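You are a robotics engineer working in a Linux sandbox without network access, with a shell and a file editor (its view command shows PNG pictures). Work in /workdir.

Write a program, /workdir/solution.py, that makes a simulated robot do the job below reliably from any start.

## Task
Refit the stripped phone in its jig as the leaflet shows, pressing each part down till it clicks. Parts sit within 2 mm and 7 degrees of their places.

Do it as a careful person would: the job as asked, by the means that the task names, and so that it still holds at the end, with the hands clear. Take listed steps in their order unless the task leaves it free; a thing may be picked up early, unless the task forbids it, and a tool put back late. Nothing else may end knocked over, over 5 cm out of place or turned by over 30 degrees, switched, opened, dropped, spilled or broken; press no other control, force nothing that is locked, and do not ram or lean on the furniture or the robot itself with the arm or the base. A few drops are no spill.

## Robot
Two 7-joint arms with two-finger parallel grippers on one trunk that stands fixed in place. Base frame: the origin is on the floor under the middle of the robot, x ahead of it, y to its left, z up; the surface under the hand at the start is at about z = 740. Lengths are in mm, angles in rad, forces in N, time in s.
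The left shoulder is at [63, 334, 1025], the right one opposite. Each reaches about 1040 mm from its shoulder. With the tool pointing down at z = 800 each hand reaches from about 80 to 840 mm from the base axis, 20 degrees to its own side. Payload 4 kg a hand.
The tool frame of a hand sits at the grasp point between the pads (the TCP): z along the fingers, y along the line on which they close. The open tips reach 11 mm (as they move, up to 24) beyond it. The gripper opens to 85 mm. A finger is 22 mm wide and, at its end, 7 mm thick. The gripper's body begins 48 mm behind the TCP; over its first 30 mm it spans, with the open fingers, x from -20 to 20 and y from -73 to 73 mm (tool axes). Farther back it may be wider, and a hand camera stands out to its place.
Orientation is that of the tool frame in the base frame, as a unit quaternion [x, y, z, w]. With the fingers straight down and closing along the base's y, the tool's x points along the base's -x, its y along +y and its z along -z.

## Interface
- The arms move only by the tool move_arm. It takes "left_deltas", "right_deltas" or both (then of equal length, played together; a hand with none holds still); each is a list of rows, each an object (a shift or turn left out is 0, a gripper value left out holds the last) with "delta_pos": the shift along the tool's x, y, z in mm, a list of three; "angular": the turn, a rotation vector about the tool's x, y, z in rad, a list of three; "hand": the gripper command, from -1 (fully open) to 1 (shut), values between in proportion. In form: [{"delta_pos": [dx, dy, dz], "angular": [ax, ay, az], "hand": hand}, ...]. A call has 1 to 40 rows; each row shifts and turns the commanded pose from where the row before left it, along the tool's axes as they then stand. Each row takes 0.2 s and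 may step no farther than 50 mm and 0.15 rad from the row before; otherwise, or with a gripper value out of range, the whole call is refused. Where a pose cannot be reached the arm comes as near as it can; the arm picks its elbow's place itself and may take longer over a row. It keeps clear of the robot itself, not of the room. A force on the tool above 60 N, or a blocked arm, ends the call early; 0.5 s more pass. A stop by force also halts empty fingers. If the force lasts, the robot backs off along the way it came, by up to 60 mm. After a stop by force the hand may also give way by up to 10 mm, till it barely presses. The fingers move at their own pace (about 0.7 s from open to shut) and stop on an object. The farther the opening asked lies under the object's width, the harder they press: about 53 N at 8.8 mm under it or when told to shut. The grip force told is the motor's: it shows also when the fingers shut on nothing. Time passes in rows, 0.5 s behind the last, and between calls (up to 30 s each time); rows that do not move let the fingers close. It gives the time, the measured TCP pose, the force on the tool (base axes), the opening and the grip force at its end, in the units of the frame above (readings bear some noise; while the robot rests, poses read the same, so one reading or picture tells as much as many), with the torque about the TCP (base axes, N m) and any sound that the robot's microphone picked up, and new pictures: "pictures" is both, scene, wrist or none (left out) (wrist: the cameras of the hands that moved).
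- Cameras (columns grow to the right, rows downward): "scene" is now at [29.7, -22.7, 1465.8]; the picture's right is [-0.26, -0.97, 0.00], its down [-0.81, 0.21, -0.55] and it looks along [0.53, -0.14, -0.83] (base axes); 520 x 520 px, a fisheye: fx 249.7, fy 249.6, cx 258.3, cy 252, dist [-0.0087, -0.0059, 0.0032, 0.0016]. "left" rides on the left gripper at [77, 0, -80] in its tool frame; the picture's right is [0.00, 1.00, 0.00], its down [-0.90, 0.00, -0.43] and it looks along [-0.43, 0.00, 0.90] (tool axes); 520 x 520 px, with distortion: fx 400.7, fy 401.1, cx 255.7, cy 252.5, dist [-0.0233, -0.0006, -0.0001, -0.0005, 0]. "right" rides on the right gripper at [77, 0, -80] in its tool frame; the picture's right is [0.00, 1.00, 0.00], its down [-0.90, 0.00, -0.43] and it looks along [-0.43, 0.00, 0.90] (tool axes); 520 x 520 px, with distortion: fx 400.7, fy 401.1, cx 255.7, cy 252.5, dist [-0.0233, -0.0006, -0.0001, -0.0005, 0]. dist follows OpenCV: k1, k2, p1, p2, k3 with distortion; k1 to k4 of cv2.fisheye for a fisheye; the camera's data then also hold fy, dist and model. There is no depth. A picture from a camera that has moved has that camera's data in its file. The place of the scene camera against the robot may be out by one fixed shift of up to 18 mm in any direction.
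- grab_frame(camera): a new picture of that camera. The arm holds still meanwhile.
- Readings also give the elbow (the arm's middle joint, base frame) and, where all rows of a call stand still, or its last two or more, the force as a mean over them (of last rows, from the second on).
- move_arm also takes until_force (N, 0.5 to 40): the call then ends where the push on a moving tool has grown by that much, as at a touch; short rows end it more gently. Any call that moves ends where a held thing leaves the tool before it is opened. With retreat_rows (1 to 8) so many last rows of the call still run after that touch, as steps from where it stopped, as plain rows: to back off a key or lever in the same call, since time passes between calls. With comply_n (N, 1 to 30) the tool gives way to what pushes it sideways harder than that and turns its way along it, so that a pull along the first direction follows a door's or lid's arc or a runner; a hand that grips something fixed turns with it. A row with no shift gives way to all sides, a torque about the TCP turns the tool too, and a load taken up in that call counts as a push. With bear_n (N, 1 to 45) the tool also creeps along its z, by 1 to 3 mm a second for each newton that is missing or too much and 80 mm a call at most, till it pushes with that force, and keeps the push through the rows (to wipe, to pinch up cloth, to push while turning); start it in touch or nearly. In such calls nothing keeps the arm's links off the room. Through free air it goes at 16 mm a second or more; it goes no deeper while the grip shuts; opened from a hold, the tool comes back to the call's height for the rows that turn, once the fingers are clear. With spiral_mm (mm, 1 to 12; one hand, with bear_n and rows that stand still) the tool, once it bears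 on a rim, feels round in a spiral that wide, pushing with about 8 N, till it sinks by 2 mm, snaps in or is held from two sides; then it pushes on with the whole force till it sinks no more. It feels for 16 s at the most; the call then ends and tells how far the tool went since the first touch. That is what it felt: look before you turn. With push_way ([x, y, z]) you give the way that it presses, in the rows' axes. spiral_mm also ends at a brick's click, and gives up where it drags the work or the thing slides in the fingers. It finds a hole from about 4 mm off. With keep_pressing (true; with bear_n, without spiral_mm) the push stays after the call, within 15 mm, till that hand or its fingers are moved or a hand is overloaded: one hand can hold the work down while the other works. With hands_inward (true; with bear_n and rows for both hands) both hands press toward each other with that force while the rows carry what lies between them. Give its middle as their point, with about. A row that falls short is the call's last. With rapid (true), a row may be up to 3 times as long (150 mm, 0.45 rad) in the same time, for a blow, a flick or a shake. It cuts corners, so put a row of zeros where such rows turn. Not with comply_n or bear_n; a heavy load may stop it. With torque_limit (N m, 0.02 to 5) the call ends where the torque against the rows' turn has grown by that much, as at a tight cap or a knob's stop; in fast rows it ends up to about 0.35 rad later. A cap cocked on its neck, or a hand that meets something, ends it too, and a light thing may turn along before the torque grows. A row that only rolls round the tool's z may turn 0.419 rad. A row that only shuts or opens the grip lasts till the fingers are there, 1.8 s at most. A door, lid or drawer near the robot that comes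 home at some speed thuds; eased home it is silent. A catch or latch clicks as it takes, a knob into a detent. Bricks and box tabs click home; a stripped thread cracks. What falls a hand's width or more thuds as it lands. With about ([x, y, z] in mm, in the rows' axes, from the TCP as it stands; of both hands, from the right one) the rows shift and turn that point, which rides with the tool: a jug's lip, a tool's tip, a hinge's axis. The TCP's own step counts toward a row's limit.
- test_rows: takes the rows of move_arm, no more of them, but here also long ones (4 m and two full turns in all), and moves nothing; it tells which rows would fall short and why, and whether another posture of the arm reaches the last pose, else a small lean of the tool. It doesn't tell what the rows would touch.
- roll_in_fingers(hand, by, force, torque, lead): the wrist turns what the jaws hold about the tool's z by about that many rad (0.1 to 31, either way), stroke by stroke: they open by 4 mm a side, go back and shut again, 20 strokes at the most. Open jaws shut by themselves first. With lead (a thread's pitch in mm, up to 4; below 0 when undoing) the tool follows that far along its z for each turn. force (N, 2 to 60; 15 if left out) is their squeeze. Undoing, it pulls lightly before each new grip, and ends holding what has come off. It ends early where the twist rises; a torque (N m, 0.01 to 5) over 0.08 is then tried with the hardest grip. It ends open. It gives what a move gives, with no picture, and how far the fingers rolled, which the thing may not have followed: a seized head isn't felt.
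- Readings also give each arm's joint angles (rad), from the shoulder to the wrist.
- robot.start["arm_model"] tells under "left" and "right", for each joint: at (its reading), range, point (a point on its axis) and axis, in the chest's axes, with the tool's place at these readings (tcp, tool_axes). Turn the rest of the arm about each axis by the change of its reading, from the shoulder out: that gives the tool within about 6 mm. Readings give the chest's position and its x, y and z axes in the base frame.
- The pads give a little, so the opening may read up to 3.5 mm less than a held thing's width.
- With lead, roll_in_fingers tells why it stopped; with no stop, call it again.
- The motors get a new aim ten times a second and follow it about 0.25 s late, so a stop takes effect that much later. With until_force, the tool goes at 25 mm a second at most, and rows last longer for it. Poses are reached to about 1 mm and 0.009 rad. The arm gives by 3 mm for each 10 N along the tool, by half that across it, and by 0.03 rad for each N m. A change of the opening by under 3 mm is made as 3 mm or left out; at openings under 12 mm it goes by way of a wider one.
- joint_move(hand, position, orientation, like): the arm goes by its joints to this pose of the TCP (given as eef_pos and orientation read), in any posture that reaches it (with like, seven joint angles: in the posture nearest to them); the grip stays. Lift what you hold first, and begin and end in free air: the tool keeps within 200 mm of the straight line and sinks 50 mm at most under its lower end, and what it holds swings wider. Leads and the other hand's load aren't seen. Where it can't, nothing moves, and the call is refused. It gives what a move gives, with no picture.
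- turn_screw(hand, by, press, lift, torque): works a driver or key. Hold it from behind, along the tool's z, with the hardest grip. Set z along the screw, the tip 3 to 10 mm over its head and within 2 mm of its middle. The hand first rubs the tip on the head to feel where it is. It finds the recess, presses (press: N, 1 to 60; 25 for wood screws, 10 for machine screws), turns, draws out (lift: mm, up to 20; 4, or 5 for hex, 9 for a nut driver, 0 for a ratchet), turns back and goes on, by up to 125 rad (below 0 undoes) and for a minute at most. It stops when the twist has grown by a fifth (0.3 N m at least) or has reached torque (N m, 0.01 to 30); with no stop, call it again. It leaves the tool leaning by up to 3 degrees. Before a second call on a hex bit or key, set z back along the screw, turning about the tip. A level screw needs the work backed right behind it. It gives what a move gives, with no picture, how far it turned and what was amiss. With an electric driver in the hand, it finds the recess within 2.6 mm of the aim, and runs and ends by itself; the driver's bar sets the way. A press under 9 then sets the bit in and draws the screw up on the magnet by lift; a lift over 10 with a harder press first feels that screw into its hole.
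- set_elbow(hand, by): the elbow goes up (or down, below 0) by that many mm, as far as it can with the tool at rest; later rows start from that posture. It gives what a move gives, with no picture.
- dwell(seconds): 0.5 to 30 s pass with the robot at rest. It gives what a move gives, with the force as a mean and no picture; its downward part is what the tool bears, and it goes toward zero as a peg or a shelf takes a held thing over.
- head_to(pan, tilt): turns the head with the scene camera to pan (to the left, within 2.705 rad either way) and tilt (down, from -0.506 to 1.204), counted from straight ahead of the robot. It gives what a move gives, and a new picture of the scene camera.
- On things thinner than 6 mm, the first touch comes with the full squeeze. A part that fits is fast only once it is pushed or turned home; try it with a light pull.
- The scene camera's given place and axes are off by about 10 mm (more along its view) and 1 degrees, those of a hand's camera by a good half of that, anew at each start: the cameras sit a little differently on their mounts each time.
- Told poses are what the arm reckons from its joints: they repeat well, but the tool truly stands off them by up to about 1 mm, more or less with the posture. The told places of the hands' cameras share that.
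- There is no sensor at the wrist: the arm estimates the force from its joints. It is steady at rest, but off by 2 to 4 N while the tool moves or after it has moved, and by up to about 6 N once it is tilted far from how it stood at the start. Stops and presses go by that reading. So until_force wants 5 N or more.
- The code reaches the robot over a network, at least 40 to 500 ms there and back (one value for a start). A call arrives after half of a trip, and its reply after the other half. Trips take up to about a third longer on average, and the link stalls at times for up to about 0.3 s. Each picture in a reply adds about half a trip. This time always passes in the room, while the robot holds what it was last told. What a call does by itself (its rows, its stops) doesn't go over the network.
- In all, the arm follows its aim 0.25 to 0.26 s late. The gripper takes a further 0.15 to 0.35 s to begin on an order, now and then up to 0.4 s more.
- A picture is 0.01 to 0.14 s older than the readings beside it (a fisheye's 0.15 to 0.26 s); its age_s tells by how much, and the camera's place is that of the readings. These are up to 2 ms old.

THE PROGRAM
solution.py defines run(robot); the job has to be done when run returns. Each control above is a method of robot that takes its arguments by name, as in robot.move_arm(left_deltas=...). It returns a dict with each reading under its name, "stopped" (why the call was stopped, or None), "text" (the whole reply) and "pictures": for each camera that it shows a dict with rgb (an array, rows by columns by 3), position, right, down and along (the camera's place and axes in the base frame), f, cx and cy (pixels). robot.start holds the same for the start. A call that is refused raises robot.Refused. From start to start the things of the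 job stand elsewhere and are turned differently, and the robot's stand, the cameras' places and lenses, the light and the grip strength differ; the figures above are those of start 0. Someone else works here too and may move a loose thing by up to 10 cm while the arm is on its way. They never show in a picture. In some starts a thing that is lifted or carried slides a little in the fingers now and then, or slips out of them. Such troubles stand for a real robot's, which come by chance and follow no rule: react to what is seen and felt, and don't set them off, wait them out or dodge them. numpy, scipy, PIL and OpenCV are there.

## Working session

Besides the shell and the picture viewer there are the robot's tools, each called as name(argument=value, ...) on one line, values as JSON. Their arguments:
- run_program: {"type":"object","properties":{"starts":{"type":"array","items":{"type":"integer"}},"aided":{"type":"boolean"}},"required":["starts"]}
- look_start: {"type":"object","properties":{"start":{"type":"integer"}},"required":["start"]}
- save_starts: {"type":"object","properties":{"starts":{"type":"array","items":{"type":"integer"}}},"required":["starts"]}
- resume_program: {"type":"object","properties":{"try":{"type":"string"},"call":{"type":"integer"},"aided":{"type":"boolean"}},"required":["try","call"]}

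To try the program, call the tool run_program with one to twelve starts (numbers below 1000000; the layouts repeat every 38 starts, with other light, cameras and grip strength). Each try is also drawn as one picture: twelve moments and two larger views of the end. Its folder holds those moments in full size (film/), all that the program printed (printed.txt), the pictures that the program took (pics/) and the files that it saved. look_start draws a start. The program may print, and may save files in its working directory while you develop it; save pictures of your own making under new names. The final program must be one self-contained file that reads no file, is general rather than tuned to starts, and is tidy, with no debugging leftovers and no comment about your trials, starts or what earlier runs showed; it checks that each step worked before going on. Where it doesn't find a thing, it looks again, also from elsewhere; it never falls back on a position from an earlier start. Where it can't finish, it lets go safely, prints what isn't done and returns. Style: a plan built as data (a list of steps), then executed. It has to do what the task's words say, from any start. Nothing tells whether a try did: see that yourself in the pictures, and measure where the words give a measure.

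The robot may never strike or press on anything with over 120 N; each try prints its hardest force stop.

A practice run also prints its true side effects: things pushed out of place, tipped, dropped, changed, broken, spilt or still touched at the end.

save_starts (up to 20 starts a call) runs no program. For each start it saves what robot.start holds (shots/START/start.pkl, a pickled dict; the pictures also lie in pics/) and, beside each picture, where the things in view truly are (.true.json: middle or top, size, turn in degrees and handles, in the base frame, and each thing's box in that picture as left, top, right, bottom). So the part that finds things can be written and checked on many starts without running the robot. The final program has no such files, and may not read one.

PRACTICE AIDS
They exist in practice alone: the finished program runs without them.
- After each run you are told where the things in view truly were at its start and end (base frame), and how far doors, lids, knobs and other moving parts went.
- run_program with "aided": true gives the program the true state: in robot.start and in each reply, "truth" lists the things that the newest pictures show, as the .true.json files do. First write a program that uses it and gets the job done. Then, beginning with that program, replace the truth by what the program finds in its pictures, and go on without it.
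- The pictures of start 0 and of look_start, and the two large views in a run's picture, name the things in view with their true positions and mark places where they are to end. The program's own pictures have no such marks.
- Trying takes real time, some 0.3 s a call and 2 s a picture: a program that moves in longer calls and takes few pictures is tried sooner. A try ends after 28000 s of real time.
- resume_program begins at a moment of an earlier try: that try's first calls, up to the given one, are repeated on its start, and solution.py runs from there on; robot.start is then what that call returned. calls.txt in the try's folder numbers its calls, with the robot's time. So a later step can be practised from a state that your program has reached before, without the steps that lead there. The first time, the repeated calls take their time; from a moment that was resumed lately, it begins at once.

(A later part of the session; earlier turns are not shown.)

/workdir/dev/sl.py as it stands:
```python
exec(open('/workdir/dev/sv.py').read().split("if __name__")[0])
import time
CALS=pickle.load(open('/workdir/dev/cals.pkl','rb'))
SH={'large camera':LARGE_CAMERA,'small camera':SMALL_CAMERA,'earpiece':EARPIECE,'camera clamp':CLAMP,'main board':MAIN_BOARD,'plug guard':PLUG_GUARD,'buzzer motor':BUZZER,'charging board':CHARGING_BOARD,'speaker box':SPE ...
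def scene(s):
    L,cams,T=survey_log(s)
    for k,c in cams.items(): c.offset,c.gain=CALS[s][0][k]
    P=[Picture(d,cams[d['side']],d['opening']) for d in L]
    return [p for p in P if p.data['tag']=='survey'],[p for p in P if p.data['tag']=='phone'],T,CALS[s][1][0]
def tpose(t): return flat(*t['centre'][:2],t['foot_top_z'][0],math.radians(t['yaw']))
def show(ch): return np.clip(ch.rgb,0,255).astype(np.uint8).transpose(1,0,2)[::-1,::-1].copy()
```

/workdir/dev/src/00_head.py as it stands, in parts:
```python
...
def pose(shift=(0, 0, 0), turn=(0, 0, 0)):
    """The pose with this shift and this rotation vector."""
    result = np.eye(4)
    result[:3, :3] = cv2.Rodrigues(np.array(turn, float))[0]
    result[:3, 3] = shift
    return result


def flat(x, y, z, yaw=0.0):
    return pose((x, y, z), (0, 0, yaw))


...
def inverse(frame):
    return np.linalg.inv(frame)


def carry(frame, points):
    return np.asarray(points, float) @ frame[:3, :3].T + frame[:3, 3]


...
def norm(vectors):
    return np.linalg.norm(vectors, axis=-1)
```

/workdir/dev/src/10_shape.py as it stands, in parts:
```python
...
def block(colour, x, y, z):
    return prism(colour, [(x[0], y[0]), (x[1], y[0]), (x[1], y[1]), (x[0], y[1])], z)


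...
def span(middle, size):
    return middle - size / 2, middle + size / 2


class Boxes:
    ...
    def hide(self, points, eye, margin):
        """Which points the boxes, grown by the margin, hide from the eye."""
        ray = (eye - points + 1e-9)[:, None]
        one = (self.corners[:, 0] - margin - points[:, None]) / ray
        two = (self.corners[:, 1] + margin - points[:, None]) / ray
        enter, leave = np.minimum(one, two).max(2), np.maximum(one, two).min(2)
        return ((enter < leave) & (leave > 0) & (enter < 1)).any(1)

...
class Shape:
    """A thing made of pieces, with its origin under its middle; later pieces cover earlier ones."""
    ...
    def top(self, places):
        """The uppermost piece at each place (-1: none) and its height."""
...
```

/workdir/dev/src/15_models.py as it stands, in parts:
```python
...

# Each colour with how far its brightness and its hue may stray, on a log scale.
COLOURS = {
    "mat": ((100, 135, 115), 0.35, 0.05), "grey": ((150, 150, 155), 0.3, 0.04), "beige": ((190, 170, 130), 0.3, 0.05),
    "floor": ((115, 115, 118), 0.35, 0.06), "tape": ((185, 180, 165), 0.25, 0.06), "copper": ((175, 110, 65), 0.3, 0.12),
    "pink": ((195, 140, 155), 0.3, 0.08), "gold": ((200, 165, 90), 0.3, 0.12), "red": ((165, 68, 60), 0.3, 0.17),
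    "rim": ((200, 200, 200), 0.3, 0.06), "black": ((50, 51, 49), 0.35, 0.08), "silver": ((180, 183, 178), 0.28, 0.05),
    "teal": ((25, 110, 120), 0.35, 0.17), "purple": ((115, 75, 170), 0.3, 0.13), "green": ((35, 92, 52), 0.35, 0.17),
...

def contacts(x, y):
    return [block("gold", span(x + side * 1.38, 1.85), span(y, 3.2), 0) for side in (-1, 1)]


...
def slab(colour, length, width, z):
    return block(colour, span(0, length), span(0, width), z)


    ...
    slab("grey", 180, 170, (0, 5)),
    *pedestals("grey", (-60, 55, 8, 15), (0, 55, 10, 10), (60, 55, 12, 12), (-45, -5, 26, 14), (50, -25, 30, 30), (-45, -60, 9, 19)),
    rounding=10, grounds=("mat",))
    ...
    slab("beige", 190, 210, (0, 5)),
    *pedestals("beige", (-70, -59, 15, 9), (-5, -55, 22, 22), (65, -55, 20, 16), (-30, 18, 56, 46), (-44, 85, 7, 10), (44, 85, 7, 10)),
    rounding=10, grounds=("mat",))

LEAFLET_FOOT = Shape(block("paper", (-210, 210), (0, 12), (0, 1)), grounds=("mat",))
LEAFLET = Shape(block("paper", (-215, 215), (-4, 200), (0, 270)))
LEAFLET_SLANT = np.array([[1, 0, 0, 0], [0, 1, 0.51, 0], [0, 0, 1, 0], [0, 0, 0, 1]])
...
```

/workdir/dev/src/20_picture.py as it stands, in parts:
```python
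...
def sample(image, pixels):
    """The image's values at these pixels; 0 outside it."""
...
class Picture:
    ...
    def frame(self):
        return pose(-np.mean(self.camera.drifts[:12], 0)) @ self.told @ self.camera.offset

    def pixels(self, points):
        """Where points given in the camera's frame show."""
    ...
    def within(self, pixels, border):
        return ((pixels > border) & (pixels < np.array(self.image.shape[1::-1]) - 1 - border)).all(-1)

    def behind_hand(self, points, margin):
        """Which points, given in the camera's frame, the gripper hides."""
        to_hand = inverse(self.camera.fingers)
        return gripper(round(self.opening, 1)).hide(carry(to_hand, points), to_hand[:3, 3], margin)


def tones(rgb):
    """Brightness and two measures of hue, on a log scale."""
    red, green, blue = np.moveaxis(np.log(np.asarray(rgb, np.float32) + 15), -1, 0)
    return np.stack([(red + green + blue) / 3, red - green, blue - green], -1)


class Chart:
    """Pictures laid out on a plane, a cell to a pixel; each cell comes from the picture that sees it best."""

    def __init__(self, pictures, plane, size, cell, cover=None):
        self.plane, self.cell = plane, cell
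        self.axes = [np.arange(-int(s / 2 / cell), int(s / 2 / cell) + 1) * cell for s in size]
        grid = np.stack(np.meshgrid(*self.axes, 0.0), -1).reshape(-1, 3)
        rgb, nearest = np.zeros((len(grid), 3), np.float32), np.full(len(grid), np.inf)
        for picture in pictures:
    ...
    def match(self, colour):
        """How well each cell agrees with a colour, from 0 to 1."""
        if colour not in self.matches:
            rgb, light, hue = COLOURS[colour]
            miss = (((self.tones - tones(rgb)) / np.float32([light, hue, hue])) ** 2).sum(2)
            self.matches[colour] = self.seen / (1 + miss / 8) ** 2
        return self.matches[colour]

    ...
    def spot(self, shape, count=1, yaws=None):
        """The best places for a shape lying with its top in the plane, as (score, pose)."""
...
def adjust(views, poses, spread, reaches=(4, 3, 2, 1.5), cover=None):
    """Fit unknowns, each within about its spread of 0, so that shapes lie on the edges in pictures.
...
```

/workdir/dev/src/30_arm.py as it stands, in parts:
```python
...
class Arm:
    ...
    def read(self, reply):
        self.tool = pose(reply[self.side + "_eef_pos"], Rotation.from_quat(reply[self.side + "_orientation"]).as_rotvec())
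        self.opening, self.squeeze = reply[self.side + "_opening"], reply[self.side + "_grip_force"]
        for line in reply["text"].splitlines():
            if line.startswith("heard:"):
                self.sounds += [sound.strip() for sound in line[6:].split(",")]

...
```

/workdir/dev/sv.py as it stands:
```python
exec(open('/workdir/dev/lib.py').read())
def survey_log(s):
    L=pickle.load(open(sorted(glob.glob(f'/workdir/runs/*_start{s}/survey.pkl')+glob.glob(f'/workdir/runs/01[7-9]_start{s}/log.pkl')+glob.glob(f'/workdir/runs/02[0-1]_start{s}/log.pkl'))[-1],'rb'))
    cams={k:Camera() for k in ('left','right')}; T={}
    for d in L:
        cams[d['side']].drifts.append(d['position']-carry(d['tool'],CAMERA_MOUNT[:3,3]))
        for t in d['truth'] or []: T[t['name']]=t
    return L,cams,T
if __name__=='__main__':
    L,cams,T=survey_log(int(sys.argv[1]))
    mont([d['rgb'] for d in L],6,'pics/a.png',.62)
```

View /workdir/pics/a.png

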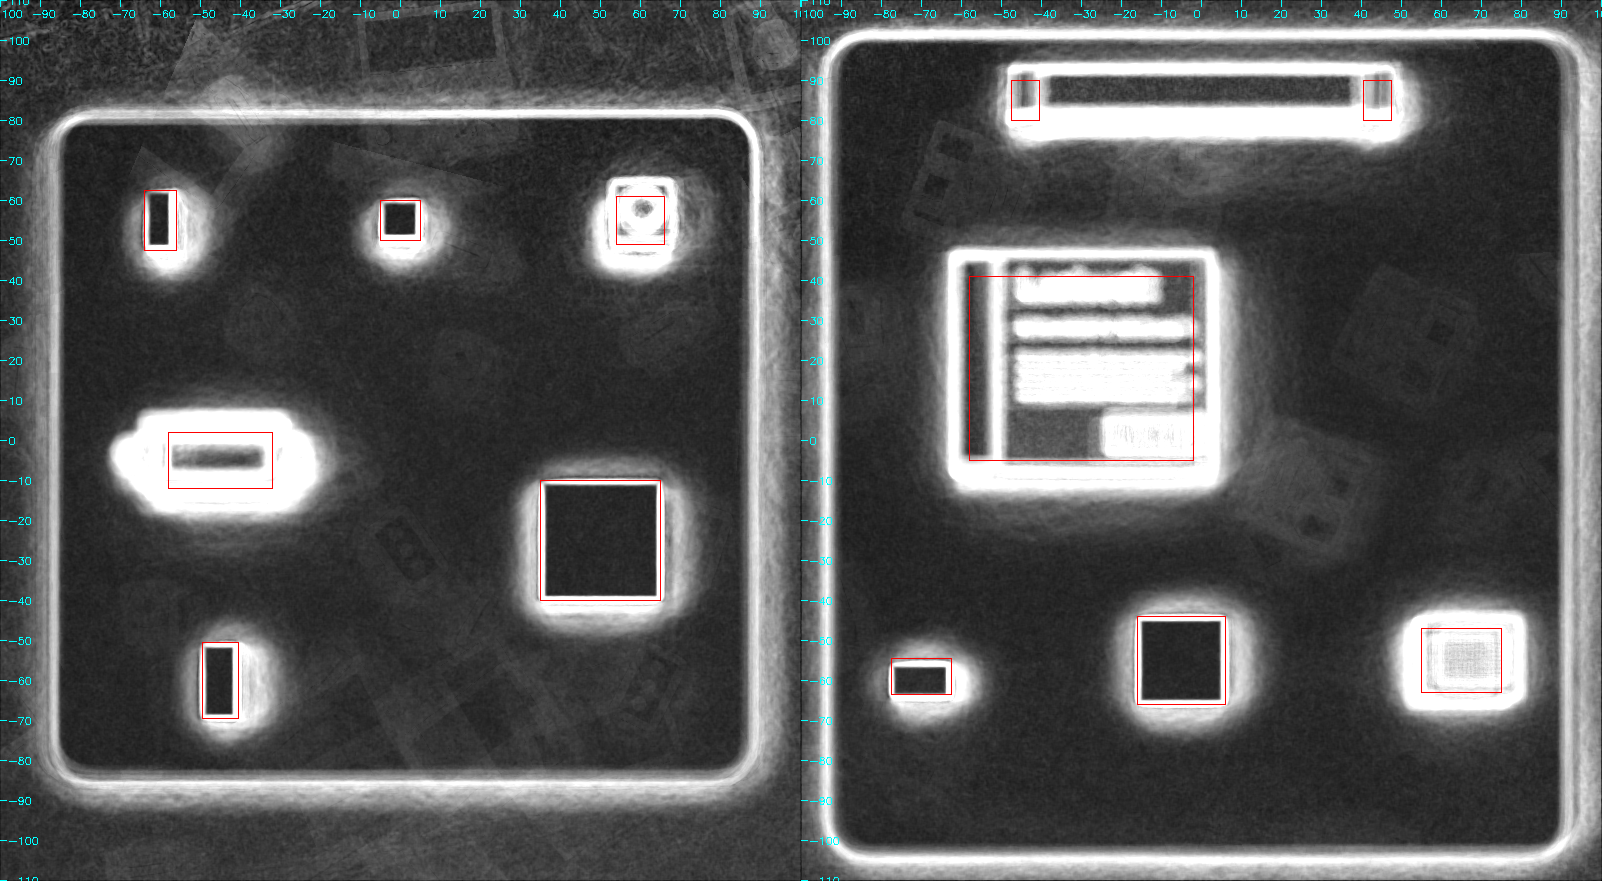

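```bash
cd /workdir; python3 - <<'E'
p='/workdir/dev/src/15_models.py'; s=open(p).read()
s=s.replace("(-60, 55, 8, 15)","(-60.3, 55, 7, 15)").replace("(-70, -59, 15, 9)","(-70, -60, 15, 8)")
s=s.replace('''LEAFLET_FOOT =''','''JIG = Shape(
    slab("black", 234, 24, (-20, -15.5)), slab("black", 190, 99, (-20, -4)), slab("red", 174, 92, (-4, 0)),
    *[block("silver", span(side * 107, 9), (-4.5, 4.5), (-16, -13)) for side in (-1, 1)],
    *[block("rim", (-78, 78), span(side * 36.2, 1.6), (0, 2.2)) for side in (-1, 1)],
    *[block("rim", span(side * 77.2, 1.6), (-37, 37), (0, 2.2)) for side in (-1, 1)],
    *[block("gold", span(x, 4), span(22, 4), (0, 9)) for x in (-72.4, -32)])
LEAFLET_FOOT =''',1)
open(p,'w').write(s)
E
cat > dev/t_parts.py <<'E'
exec(open('/workdir/dev/sl.py').read())
PARTS=[n for n in SH if 'module' not in n]
def cands(s):
    W,C,T,ph=scene(s); leaf=tpose(T['refit leaflet'])@pose((0,-96.5,0))@LEAFLET_SLANT
    def cover(p,pts): M=inverse(leaf)@p.frame; return LEAFLET.solids.hide(carry(M,pts),M[:3,3],0)
    out={n:[] for n in PARTS}
    for i,p in enumerate(W):
        c=p.frame[:3,3]+p.frame[:3,2]*(750-p.frame[2,3])/p.frame[2,2]; ch={cell:Chart([p],flat(c[0]+20,c[1],750),(380,360),cell,cover) for cell in (1.0,2.0)}
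        for n in PARTS:
            S=SH[n]
            for sc,f in ch[1.0 if S.size.max()<25 else 2.0].spot(S,2): out[n].append((sc,f,i))
    return out,T
if __name__=='__main__':
    from multiprocessing import Pool
    cv2.setNumThreads(1); t0=time.time(); ss=[int(a) for a in sys.argv[1:]] or range(38)
    R=dict(zip(ss,Pool(2).map(cands,ss))); pickle.dump(R,open('dev/cands.pkl','wb')); print(time.time()-t0)
    for n in PARTS:
        good=[];bad=[]
        for s,(o,T) in R.items():
            d=[(sc,norm(f[:2,3]-T[n]['centre'][:2]),f) for sc,f,i in o[n]]
            good.append((round(max([a for a,b,f in d if b<9]+[0]),2),s)); w=max([x for x in d if x[1]>25],key=lambda x:x[0])
            near=min(T,key=lambda k:norm(w[2][:2,3]-T[k]['centre'][:2])); bad.append((round(w[0],2),s,near[:5]))
        print(n,'good',sorted(good)[:5],'med',sorted(good)[len(good)//2][0],'bad',sorted(bad)[-4:])
E
OMP_NUM_THREADS=1 python3 dev/t_parts.py
```

```text
Still running in the background as job /tmp/bash_jobs.1000/a0813e3f174f (pid 4355).
```

```bash
cat /tmp/bash_jobs.1000/a0813e3f174f/stdout /tmp/bash_jobs.1000/a0813e3f174f/stderr
```

```text
685.8442294597626
large camera good [(0, 6), (0, 18), (0.47, 34), (0.7, 24), (0.78, 20)] med 1.06 bad [(1.1, 18, 'small'), (1.1, 25, 'small'), (1.1, 30, 'small'), (1.17, 4, 'small')]
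small camera good [(0.99, 15), (1.01, 17), (1.03, 5), (1.1, 28), (1.13, 0)] med 1.28 bad [(1.14, 31, 'charg'), (1.16, 7, 'charg'), (1.18, 26, 'charg'), (1.24, 16, 'charg')]
earpiece good [(0, 2), (0, 6), (1.24, 25), (1.3, 11), (1.33, 20)] med 1.45 bad [(1.26, 32, 'strip'), (1.26, 36, 'plug '), (1.28, 3, 'strip'), (1.3, 27, 'small')]
camera clamp good [(0.39, 5), (0.7, 3), (0.71, 33), (0.77, 22), (1.06, 25)] med 1.23 bad [(0.76, 26, 'flat '), (0.76, 34, 'flat '), (0.77, 9, 'flat '), (0.79, 0, 'flat ')]
main board good [(0.8, 28), (1.03, 9), (1.05, 27), (1.07, 4), (1.07, 22)] med 1.23 bad [(0.67, 33, 'large'), (0.68, 5, 'strip'), (0.68, 32, 'strip'), (0.7, 3, 'strip')]
plug guard good [(0, 22), (0, 26), (0, 34), (0.57, 24), (0.63, 11)] med 1.2 bad [(0.94, 12, 'buzze'), (0.94, 30, 'buzze'), (0.94, 36, 'buzze'), (1.14, 23, 'buzze')]
buzzer motor good [(0, 13), (0.69, 19), (0.93, 17), (0.97, 21), (0.98, 10)] med 1.31 bad [(1.14, 29, 'earpi'), (1.14, 37, 'earpi'), (1.15, 36, 'earpi'), (1.19, 3, 'earpi')]
charging board good [(0, 0), (0, 1), (0, 13), (0, 27), (0.52, 6)] med 1.04 bad [(0.77, 11, 'speak'), (0.78, 10, 'large'), (0.8, 1, 'small'), (0.81, 15, 'speak')]
speaker box good [(0.76, 27), (1.39, 10), (1.39, 21), (1.39, 28), (1.4, 6)] med 1.51 bad [(1.13, 8, 'buzze'), (1.13, 10, 'flat '), (1.14, 1, 'strip'), (1.14, 25, 'strip')]
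flat battery pack good [(0.75, 21), (0.79, 27), (0.8, 15), (0.82, 10), (0.83, 1)] med 1.16 bad [(0.73, 19, 'strip'), (0.73, 27, 'strip'), (0.75, 12, 'strip'), (0.76, 23, 'strip')]
ribbon link good [(0.5, 37), (0.67, 7), (0.88, 5), (0.91, 34), (0.94, 23)] med 1.3 bad [(0.73, 33, 'strip'), (0.73, 35, 'speak'), (0.74, 17, 'strip'), (0.76, 15, 'strip')]
```

```bash
cd /workdir; cat > dev/t_ver.py <<'E'
exec(open('/workdir/dev/sl.py').read())
PARTS=[n for n in SH if 'module' not in n]
R=pickle.load(open('dev/cands.pkl','rb'))
@lru_cache(maxsize=None)
def faces(S):
    g=S.low+S.size*np.mgrid[0.0125:1:0.025,0.0125:1:0.025].reshape(2,-1).T; i,h=S.top(g)
    same=np.all([S.top(g+d)[0]==i for d in ((.55,0),(-.55,0),(0,.55),(0,-.55))],0)&(i>=0)
    return np.c_[g,h][same],np.array([S.pieces[j].colour for j in i[same]])
def colours(p,S,seen):
    X,c=faces(S); Xc=carry(seen,X); px=p.pixels(Xc); ok=~p.behind_hand(Xc,1)&p.within(px,2)&~S.solids.hide(X,inverse(seen)[:3,3],-.1); v=sample(p.image,px)
    return {k:v[ok&(c==k)] for k in S.colours if (ok&(c==k)).sum()>3},ok.mean()
def work(s):
    W,C,T,ph=scene(s); o=R[s][0]; out=[]
    for n in PARTS:
        S=SH[n]
        for sc,f,i in sorted(o[n],key=lambda x:-x[0])[:8]:
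            p=W[i]; s0=inverse(p.frame)@f; ray=inverse(s0)[:3,3]; ray=ray/ray[2]
            g=lambda v:s0@pose(v[:3]*[1,1,0]+ray*v[2],(0,0,v[3]))
            v,m=adjust([(p,S)],lambda v:[g(v)],[1.5,1.5,5,.1],(4,3,2,1.5)); c,vis=colours(p,S,g(v))
            out.append((s,n,sc,m[0],c,vis,norm(f[:2,3]-T[n]['centre'][:2]),T[n]['tilt'],p.frame@g(v),i))
    return out
if __name__=='__main__':
    from multiprocessing import Pool
    cv2.setNumThreads(1); V=sum(Pool(2).map(work,range(38)),[]); pickle.dump(V,open('dev/ver.pkl','wb'))
    for n in PARTS:
        G=[v for v in V if v[1]==n and v[6]<9 and v[5]>.9 and v[7]<5]; B=[v for v in V if v[1]==n and v[6]>25]
        print(n,len(G),'share good',np.percentile([v[3] for v in G],[0,5,50]),'bad',np.percentile([v[3] for v in B],[50,95,100]))
        for k in SH[n].colours:
            t=np.array([tones(np.median(v[4][k],0)) for v in G if k in v[4]])
            if len(t): print('    ',k,(np.exp(np.median(t,0)@np.linalg.inv(np.array([[1/3,1,0],[1/3,-1,-1],[1/3,0,1]])))-15).round(),'model',COLOURS[k],'sd',t.std(0),'range',np.percentile(t[:,0]-np.median(t[:,0]),[2,98]))
E
OMP_NUM_THREADS=1 python3 dev/t_ver.py
```

```text
large camera 44 share good [0.62 0.76 0.87] bad [0.42 0.56 0.64]
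     black [50. 50. 51.] model ((50, 51, 49), 0.35, 0.08) sd [0.27 0.01 0.02] range [-0.4   0.82]
     silver [204. 210. 207.] model ((180, 183, 178), 0.28, 0.05) sd [0.15 0.02 0.02] range [-0.34  0.17]
small camera 76 share good [0.62 0.63 0.73] bad [0.41 0.56 0.62]
     black [48. 52. 53.] model ((50, 51, 49), 0.35, 0.08) sd [0.21 0.03 0.02] range [-0.29  0.7 ]
     teal [ 80. 139. 139.] model ((25, 110, 120), 0.35, 0.17) sd [0.1  0.07 0.01] range [-0.19  0.21]
earpiece 65 share good [0.61 0.65 0.8 ] bad [0.35 0.43 0.48]
     black [84. 70. 68.] model ((50, 51, 49), 0.35, 0.08) sd [0.16 0.09 0.02] range [-0.29  0.24]
     red [167.  85.  77.] model ((165, 68, 60), 0.3, 0.17) sd [0.1  0.07 0.02] range [-0.23  0.17]
camera clamp 56 share good [0.34 0.41 0.86] bad [0.29 0.46 0.55]
     yellow [192. 157.  63.] model ((205, 165, 50), 0.3, 0.2) sd [0.14 0.04 0.04] range [-0.37  0.23]
main board 61 share good [0.46 0.57 0.67] bad [0.27 0.41 0.55]
     black [69. 72. 69.] model ((50, 51, 49), 0.35, 0.08) sd [0.17 0.01 0.02] range [-0.38  0.24]
     gold [220. 208. 122.] model ((200, 165, 90), 0.3, 0.12) sd [0.24 0.05 0.11] range [-0.6   0.26]
     green [ 66. 117.  76.] model ((35, 92, 52), 0.35, 0.17) sd [0.26 0.17 0.1 ] range [-0.44  0.69]
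     silver [212. 218. 215.] model ((180, 183, 178), 0.28, 0.05) sd [0.16 0.02 0.02] range [-0.42  0.23]
plug guard 65 share good [0.78 0.87 0.94] bad [0.31 0.46 0.59]
     black [145. 149. 147.] model ((50, 51, 49), 0.35, 0.08) sd [0.23 0.02 0.03] range [-0.56  0.31]
     silver [213. 218. 214.] model ((180, 183, 178), 0.28, 0.05) sd [0.17 0.02 0.03] range [-0.36  0.26]
buzzer motor 73 share good [0.52 0.58 0.69] bad [0.34 0.5  0.61]
     purple [121.  93. 163.] model ((115, 75, 170), 0.3, 0.13) sd [0.11 0.02 0.02] range [-0.35  0.14]
     silver [200. 205. 206.] model ((180, 183, 178), 0.28, 0.05) sd [0.18 0.02 0.03] range [-0.5  0.2]
charging board 50 share good [0.46 0.53 0.62] bad [0.26 0.38 0.57]
     black [69. 71. 70.] model ((50, 51, 49), 0.35, 0.08) sd [0.23 0.01 0.01] range [-0.42  0.32]
     blue [ 66.  92. 140.] model ((50, 78, 130), 0.35, 0.17) sd [0.3  0.11 0.13] range [-0.4   0.74]
     gold [208. 191. 146.] model ((200, 165, 90), 0.3, 0.12) sd [0.26 0.06 0.09] range [-0.55  0.29]
     silver [208. 213. 209.] model ((180, 183, 178), 0.28, 0.05) sd [0.2  0.02 0.02] range [-0.46  0.17]
speaker box 68 share good [0.52 0.64 0.76] bad [0.39 0.49 0.55]
     black [66. 67. 63.] model ((50, 51, 49), 0.35, 0.08) sd [0.18 0.01 0.02] range [-0.4   0.32]
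     silver [206. 210. 195.] model ((180, 183, 178), 0.28, 0.05) sd [0.1  0.01 0.01] range [-0.33  0.1 ]
flat battery pack 41 share good [0.27 0.31 0.8 ] bad [0.26 0.47 0.76]
     black [69. 70. 69.] model ((50, 51, 49), 0.35, 0.08) sd [0.35 0.01 0.01] range [-0.54  0.86]
     silver [163. 166. 159.] model ((180, 183, 178), 0.28, 0.05) sd [0.23 0.01 0.02] range [-0.46  0.47]
     yellow [221. 184.  68.] model ((205, 165, 50), 0.3, 0.2) sd [0.36 0.07 0.38] range [-1.01  0.35]
ribbon link 40 share good [0.75 0.76 0.82] bad [0.33 0.5  0.65]
     orange [225. 132.  60.] model ((205, 112, 42), 0.3, 0.2) sd [0.23 0.08 0.22] range [-0.62  0.36]
     silver [210. 215. 210.] model ((180, 183, 178), 0.28, 0.05) sd [0.14 0.01 0.02] range [-0.38  0.17]
```

```bash
cd /workdir; python3 - <<'E'
p='/workdir/dev/src/15_models.py'; s=open(p).read()
a=s.index('# Each colour with'); b=s.index('def contacts')
s=s[:a]+'''# Each colour with how far its brightness and its saturation may stray, on a log scale.
COLOURS = {
    "mat": ((100, 135, 115), 0.35, 0.05), "grey": ((150, 150, 155), 0.3, 0.04), "beige": ((190, 170, 130), 0.3, 0.05),
    "floor": ((115, 115, 118), 0.35, 0.06), "tape": ((185, 180, 165), 0.25, 0.06), "copper": ((175, 110, 65), 0.3, 0.15),
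    "pink": ((195, 140, 155), 0.3, 0.08), "gold": ((205, 180, 105), 0.3, 0.17), "red": ((165, 76, 68), 0.3, 0.17),
    "rim": ((200, 200, 200), 0.3, 0.06), "black": ((57, 58, 57), 0.35, 0.06), "silver": ((192, 196, 192), 0.28, 0.05),
    "teal": ((55, 125, 130), 0.3, 0.22), "purple": ((118, 85, 166), 0.3, 0.15), "green": ((48, 103, 62), 0.35, 0.2),
    "blue": ((58, 85, 135), 0.35, 0.17), "yellow": ((200, 162, 58), 0.3, 0.25), "orange": ((215, 122, 52), 0.3, 0.25),
    "paper": ((195, 198, 178), 0.25, 0.04),
}


'''+s[b:]
open(p,'w').write(s)
p='/workdir/dev/src/20_picture.py'; s=open(p).read()
s=s.replace('''class Chart:''','''def agreement(values, colour):
    """How well tones agree with a colour, from 0 to 1."""
    rgb, light, fade = COLOURS[colour]
    own = tones(rgb)
    scale = np.float32([light, fade, min(fade, 0.05 + 0.06 * norm(own[1:]))])
    axes = pose(turn=(math.atan2(own[2], own[1]), 0, 0))[:3, :3].astype(np.float32)
    return 1 / (1 + (((values - own) @ axes / scale) ** 2).sum(-1) / 8) ** 2


class Chart:''')
s=s.replace('''        """How well each cell agrees with a colour, from 0 to 1."""
        if colour not in self.matches:
            rgb, light, hue = COLOURS[colour]
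            miss = (((self.tones - tones(rgb)) / np.float32([light, hue, hue])) ** 2).sum(2)
            self.matches[colour] = self.seen / (1 + miss / 8) ** 2
''','''        if colour not in self.matches:
            self.matches[colour] = self.seen * agreement(self.tones, colour)
''')
open(p,'w').write(s)
E
cat > dev/tmp.py <<'E'
exec(open('/workdir/dev/sl.py').read())
PARTS=[n for n in SH if 'module' not in n]
V=pickle.load(open('dev/ver.pkl','rb'))
def cs(v):
    S=SH[v[1]]; w=[];m=[]
    for k,c in v[4].items(): w.append(len(c)**.5); m.append(agreement(tones(c),k).mean())
    return np.dot(w,m)/sum(w) if w else 0
for n in PARTS:
    g=[];b=[];mar=[]
    for s in range(38):
        U=[(v[3]*cs(v)**.5*min(1,v[5]+.3),v) for v in V if v[0]==s and v[1]==n]
        G=max([x for x,v in U if v[6]<9]+[0]); B=max([x for x,v in U if v[6]>25]+[0]); g.append((round(G,2),s)); b.append((round(B,2),s))
    print(n,'good',[(float(a),b_) for a,b_ in sorted(g)[:7]],sorted(g)[19][0],'bad',[(float(a),b_) for a,b_ in sorted(b)[-3:]])
E
python3 dev/tmp.py
```

```text
large camera good [(0.0, 6), (0.0, 18), (0.0, 24), (0.0, 34), (0.55, 0), (0.64, 33), (0.64, 37)] 0.77 bad [(0.41, 6), (0.42, 18), (0.45, 17)]
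small camera good [(0.44, 5), (0.45, 16), (0.46, 11), (0.46, 28), (0.48, 23), (0.5, 17), (0.52, 15)] 0.6 bad [(0.4, 31), (0.42, 16), (0.44, 8)]
earpiece good [(0.0, 2), (0.0, 6), (0.4, 13), (0.51, 7), (0.51, 25), (0.51, 37), (0.52, 34)] 0.6 bad [(0.32, 31), (0.32, 33), (0.33, 6)]
camera clamp good [(0.0, 5), (0.33, 14), (0.68, 3), (0.69, 18), (0.71, 25), (0.74, 10), (0.74, 17)] 0.82 bad [(0.24, 0), (0.24, 34), (0.28, 15)]
main board good [(0.35, 33), (0.44, 15), (0.45, 9), (0.5, 4), (0.5, 17), (0.53, 32), (0.54, 13)] 0.59 bad [(0.29, 16), (0.3, 35), (0.38, 33)]
plug guard good [(0.0, 11), (0.0, 22), (0.0, 24), (0.0, 26), (0.0, 34), (0.69, 30), (0.72, 4)] 0.86 bad [(0.42, 26), (0.46, 23), (0.5, 16)]
buzzer motor good [(0.0, 13), (0.0, 19), (0.19, 23), (0.2, 17), (0.32, 10), (0.53, 7), (0.55, 29)] 0.63 bad [(0.28, 27), (0.28, 31), (0.29, 18)]
charging board good [(0.0, 0), (0.0, 1), (0.0, 6), (0.0, 9), (0.0, 13), (0.0, 27), (0.37, 25)] 0.53 bad [(0.27, 26), (0.29, 30), (0.34, 35)]
speaker box good [(0.0, 27), (0.55, 21), (0.6, 7), (0.61, 19), (0.61, 29), (0.62, 6), (0.63, 32)] 0.71 bad [(0.39, 26), (0.39, 35), (0.43, 5)]
flat battery pack good [(0.43, 19), (0.44, 10), (0.48, 27), (0.5, 1), (0.52, 15), (0.57, 3), (0.57, 11)] 0.7 bad [(0.29, 26), (0.31, 14), (0.34, 11)]
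ribbon link good [(0.0, 37), (0.45, 8), (0.48, 34), (0.55, 3), (0.57, 26), (0.58, 4), (0.59, 7)] 0.72 bad [(0.18, 12), (0.19, 17), (0.21, 13)]
```

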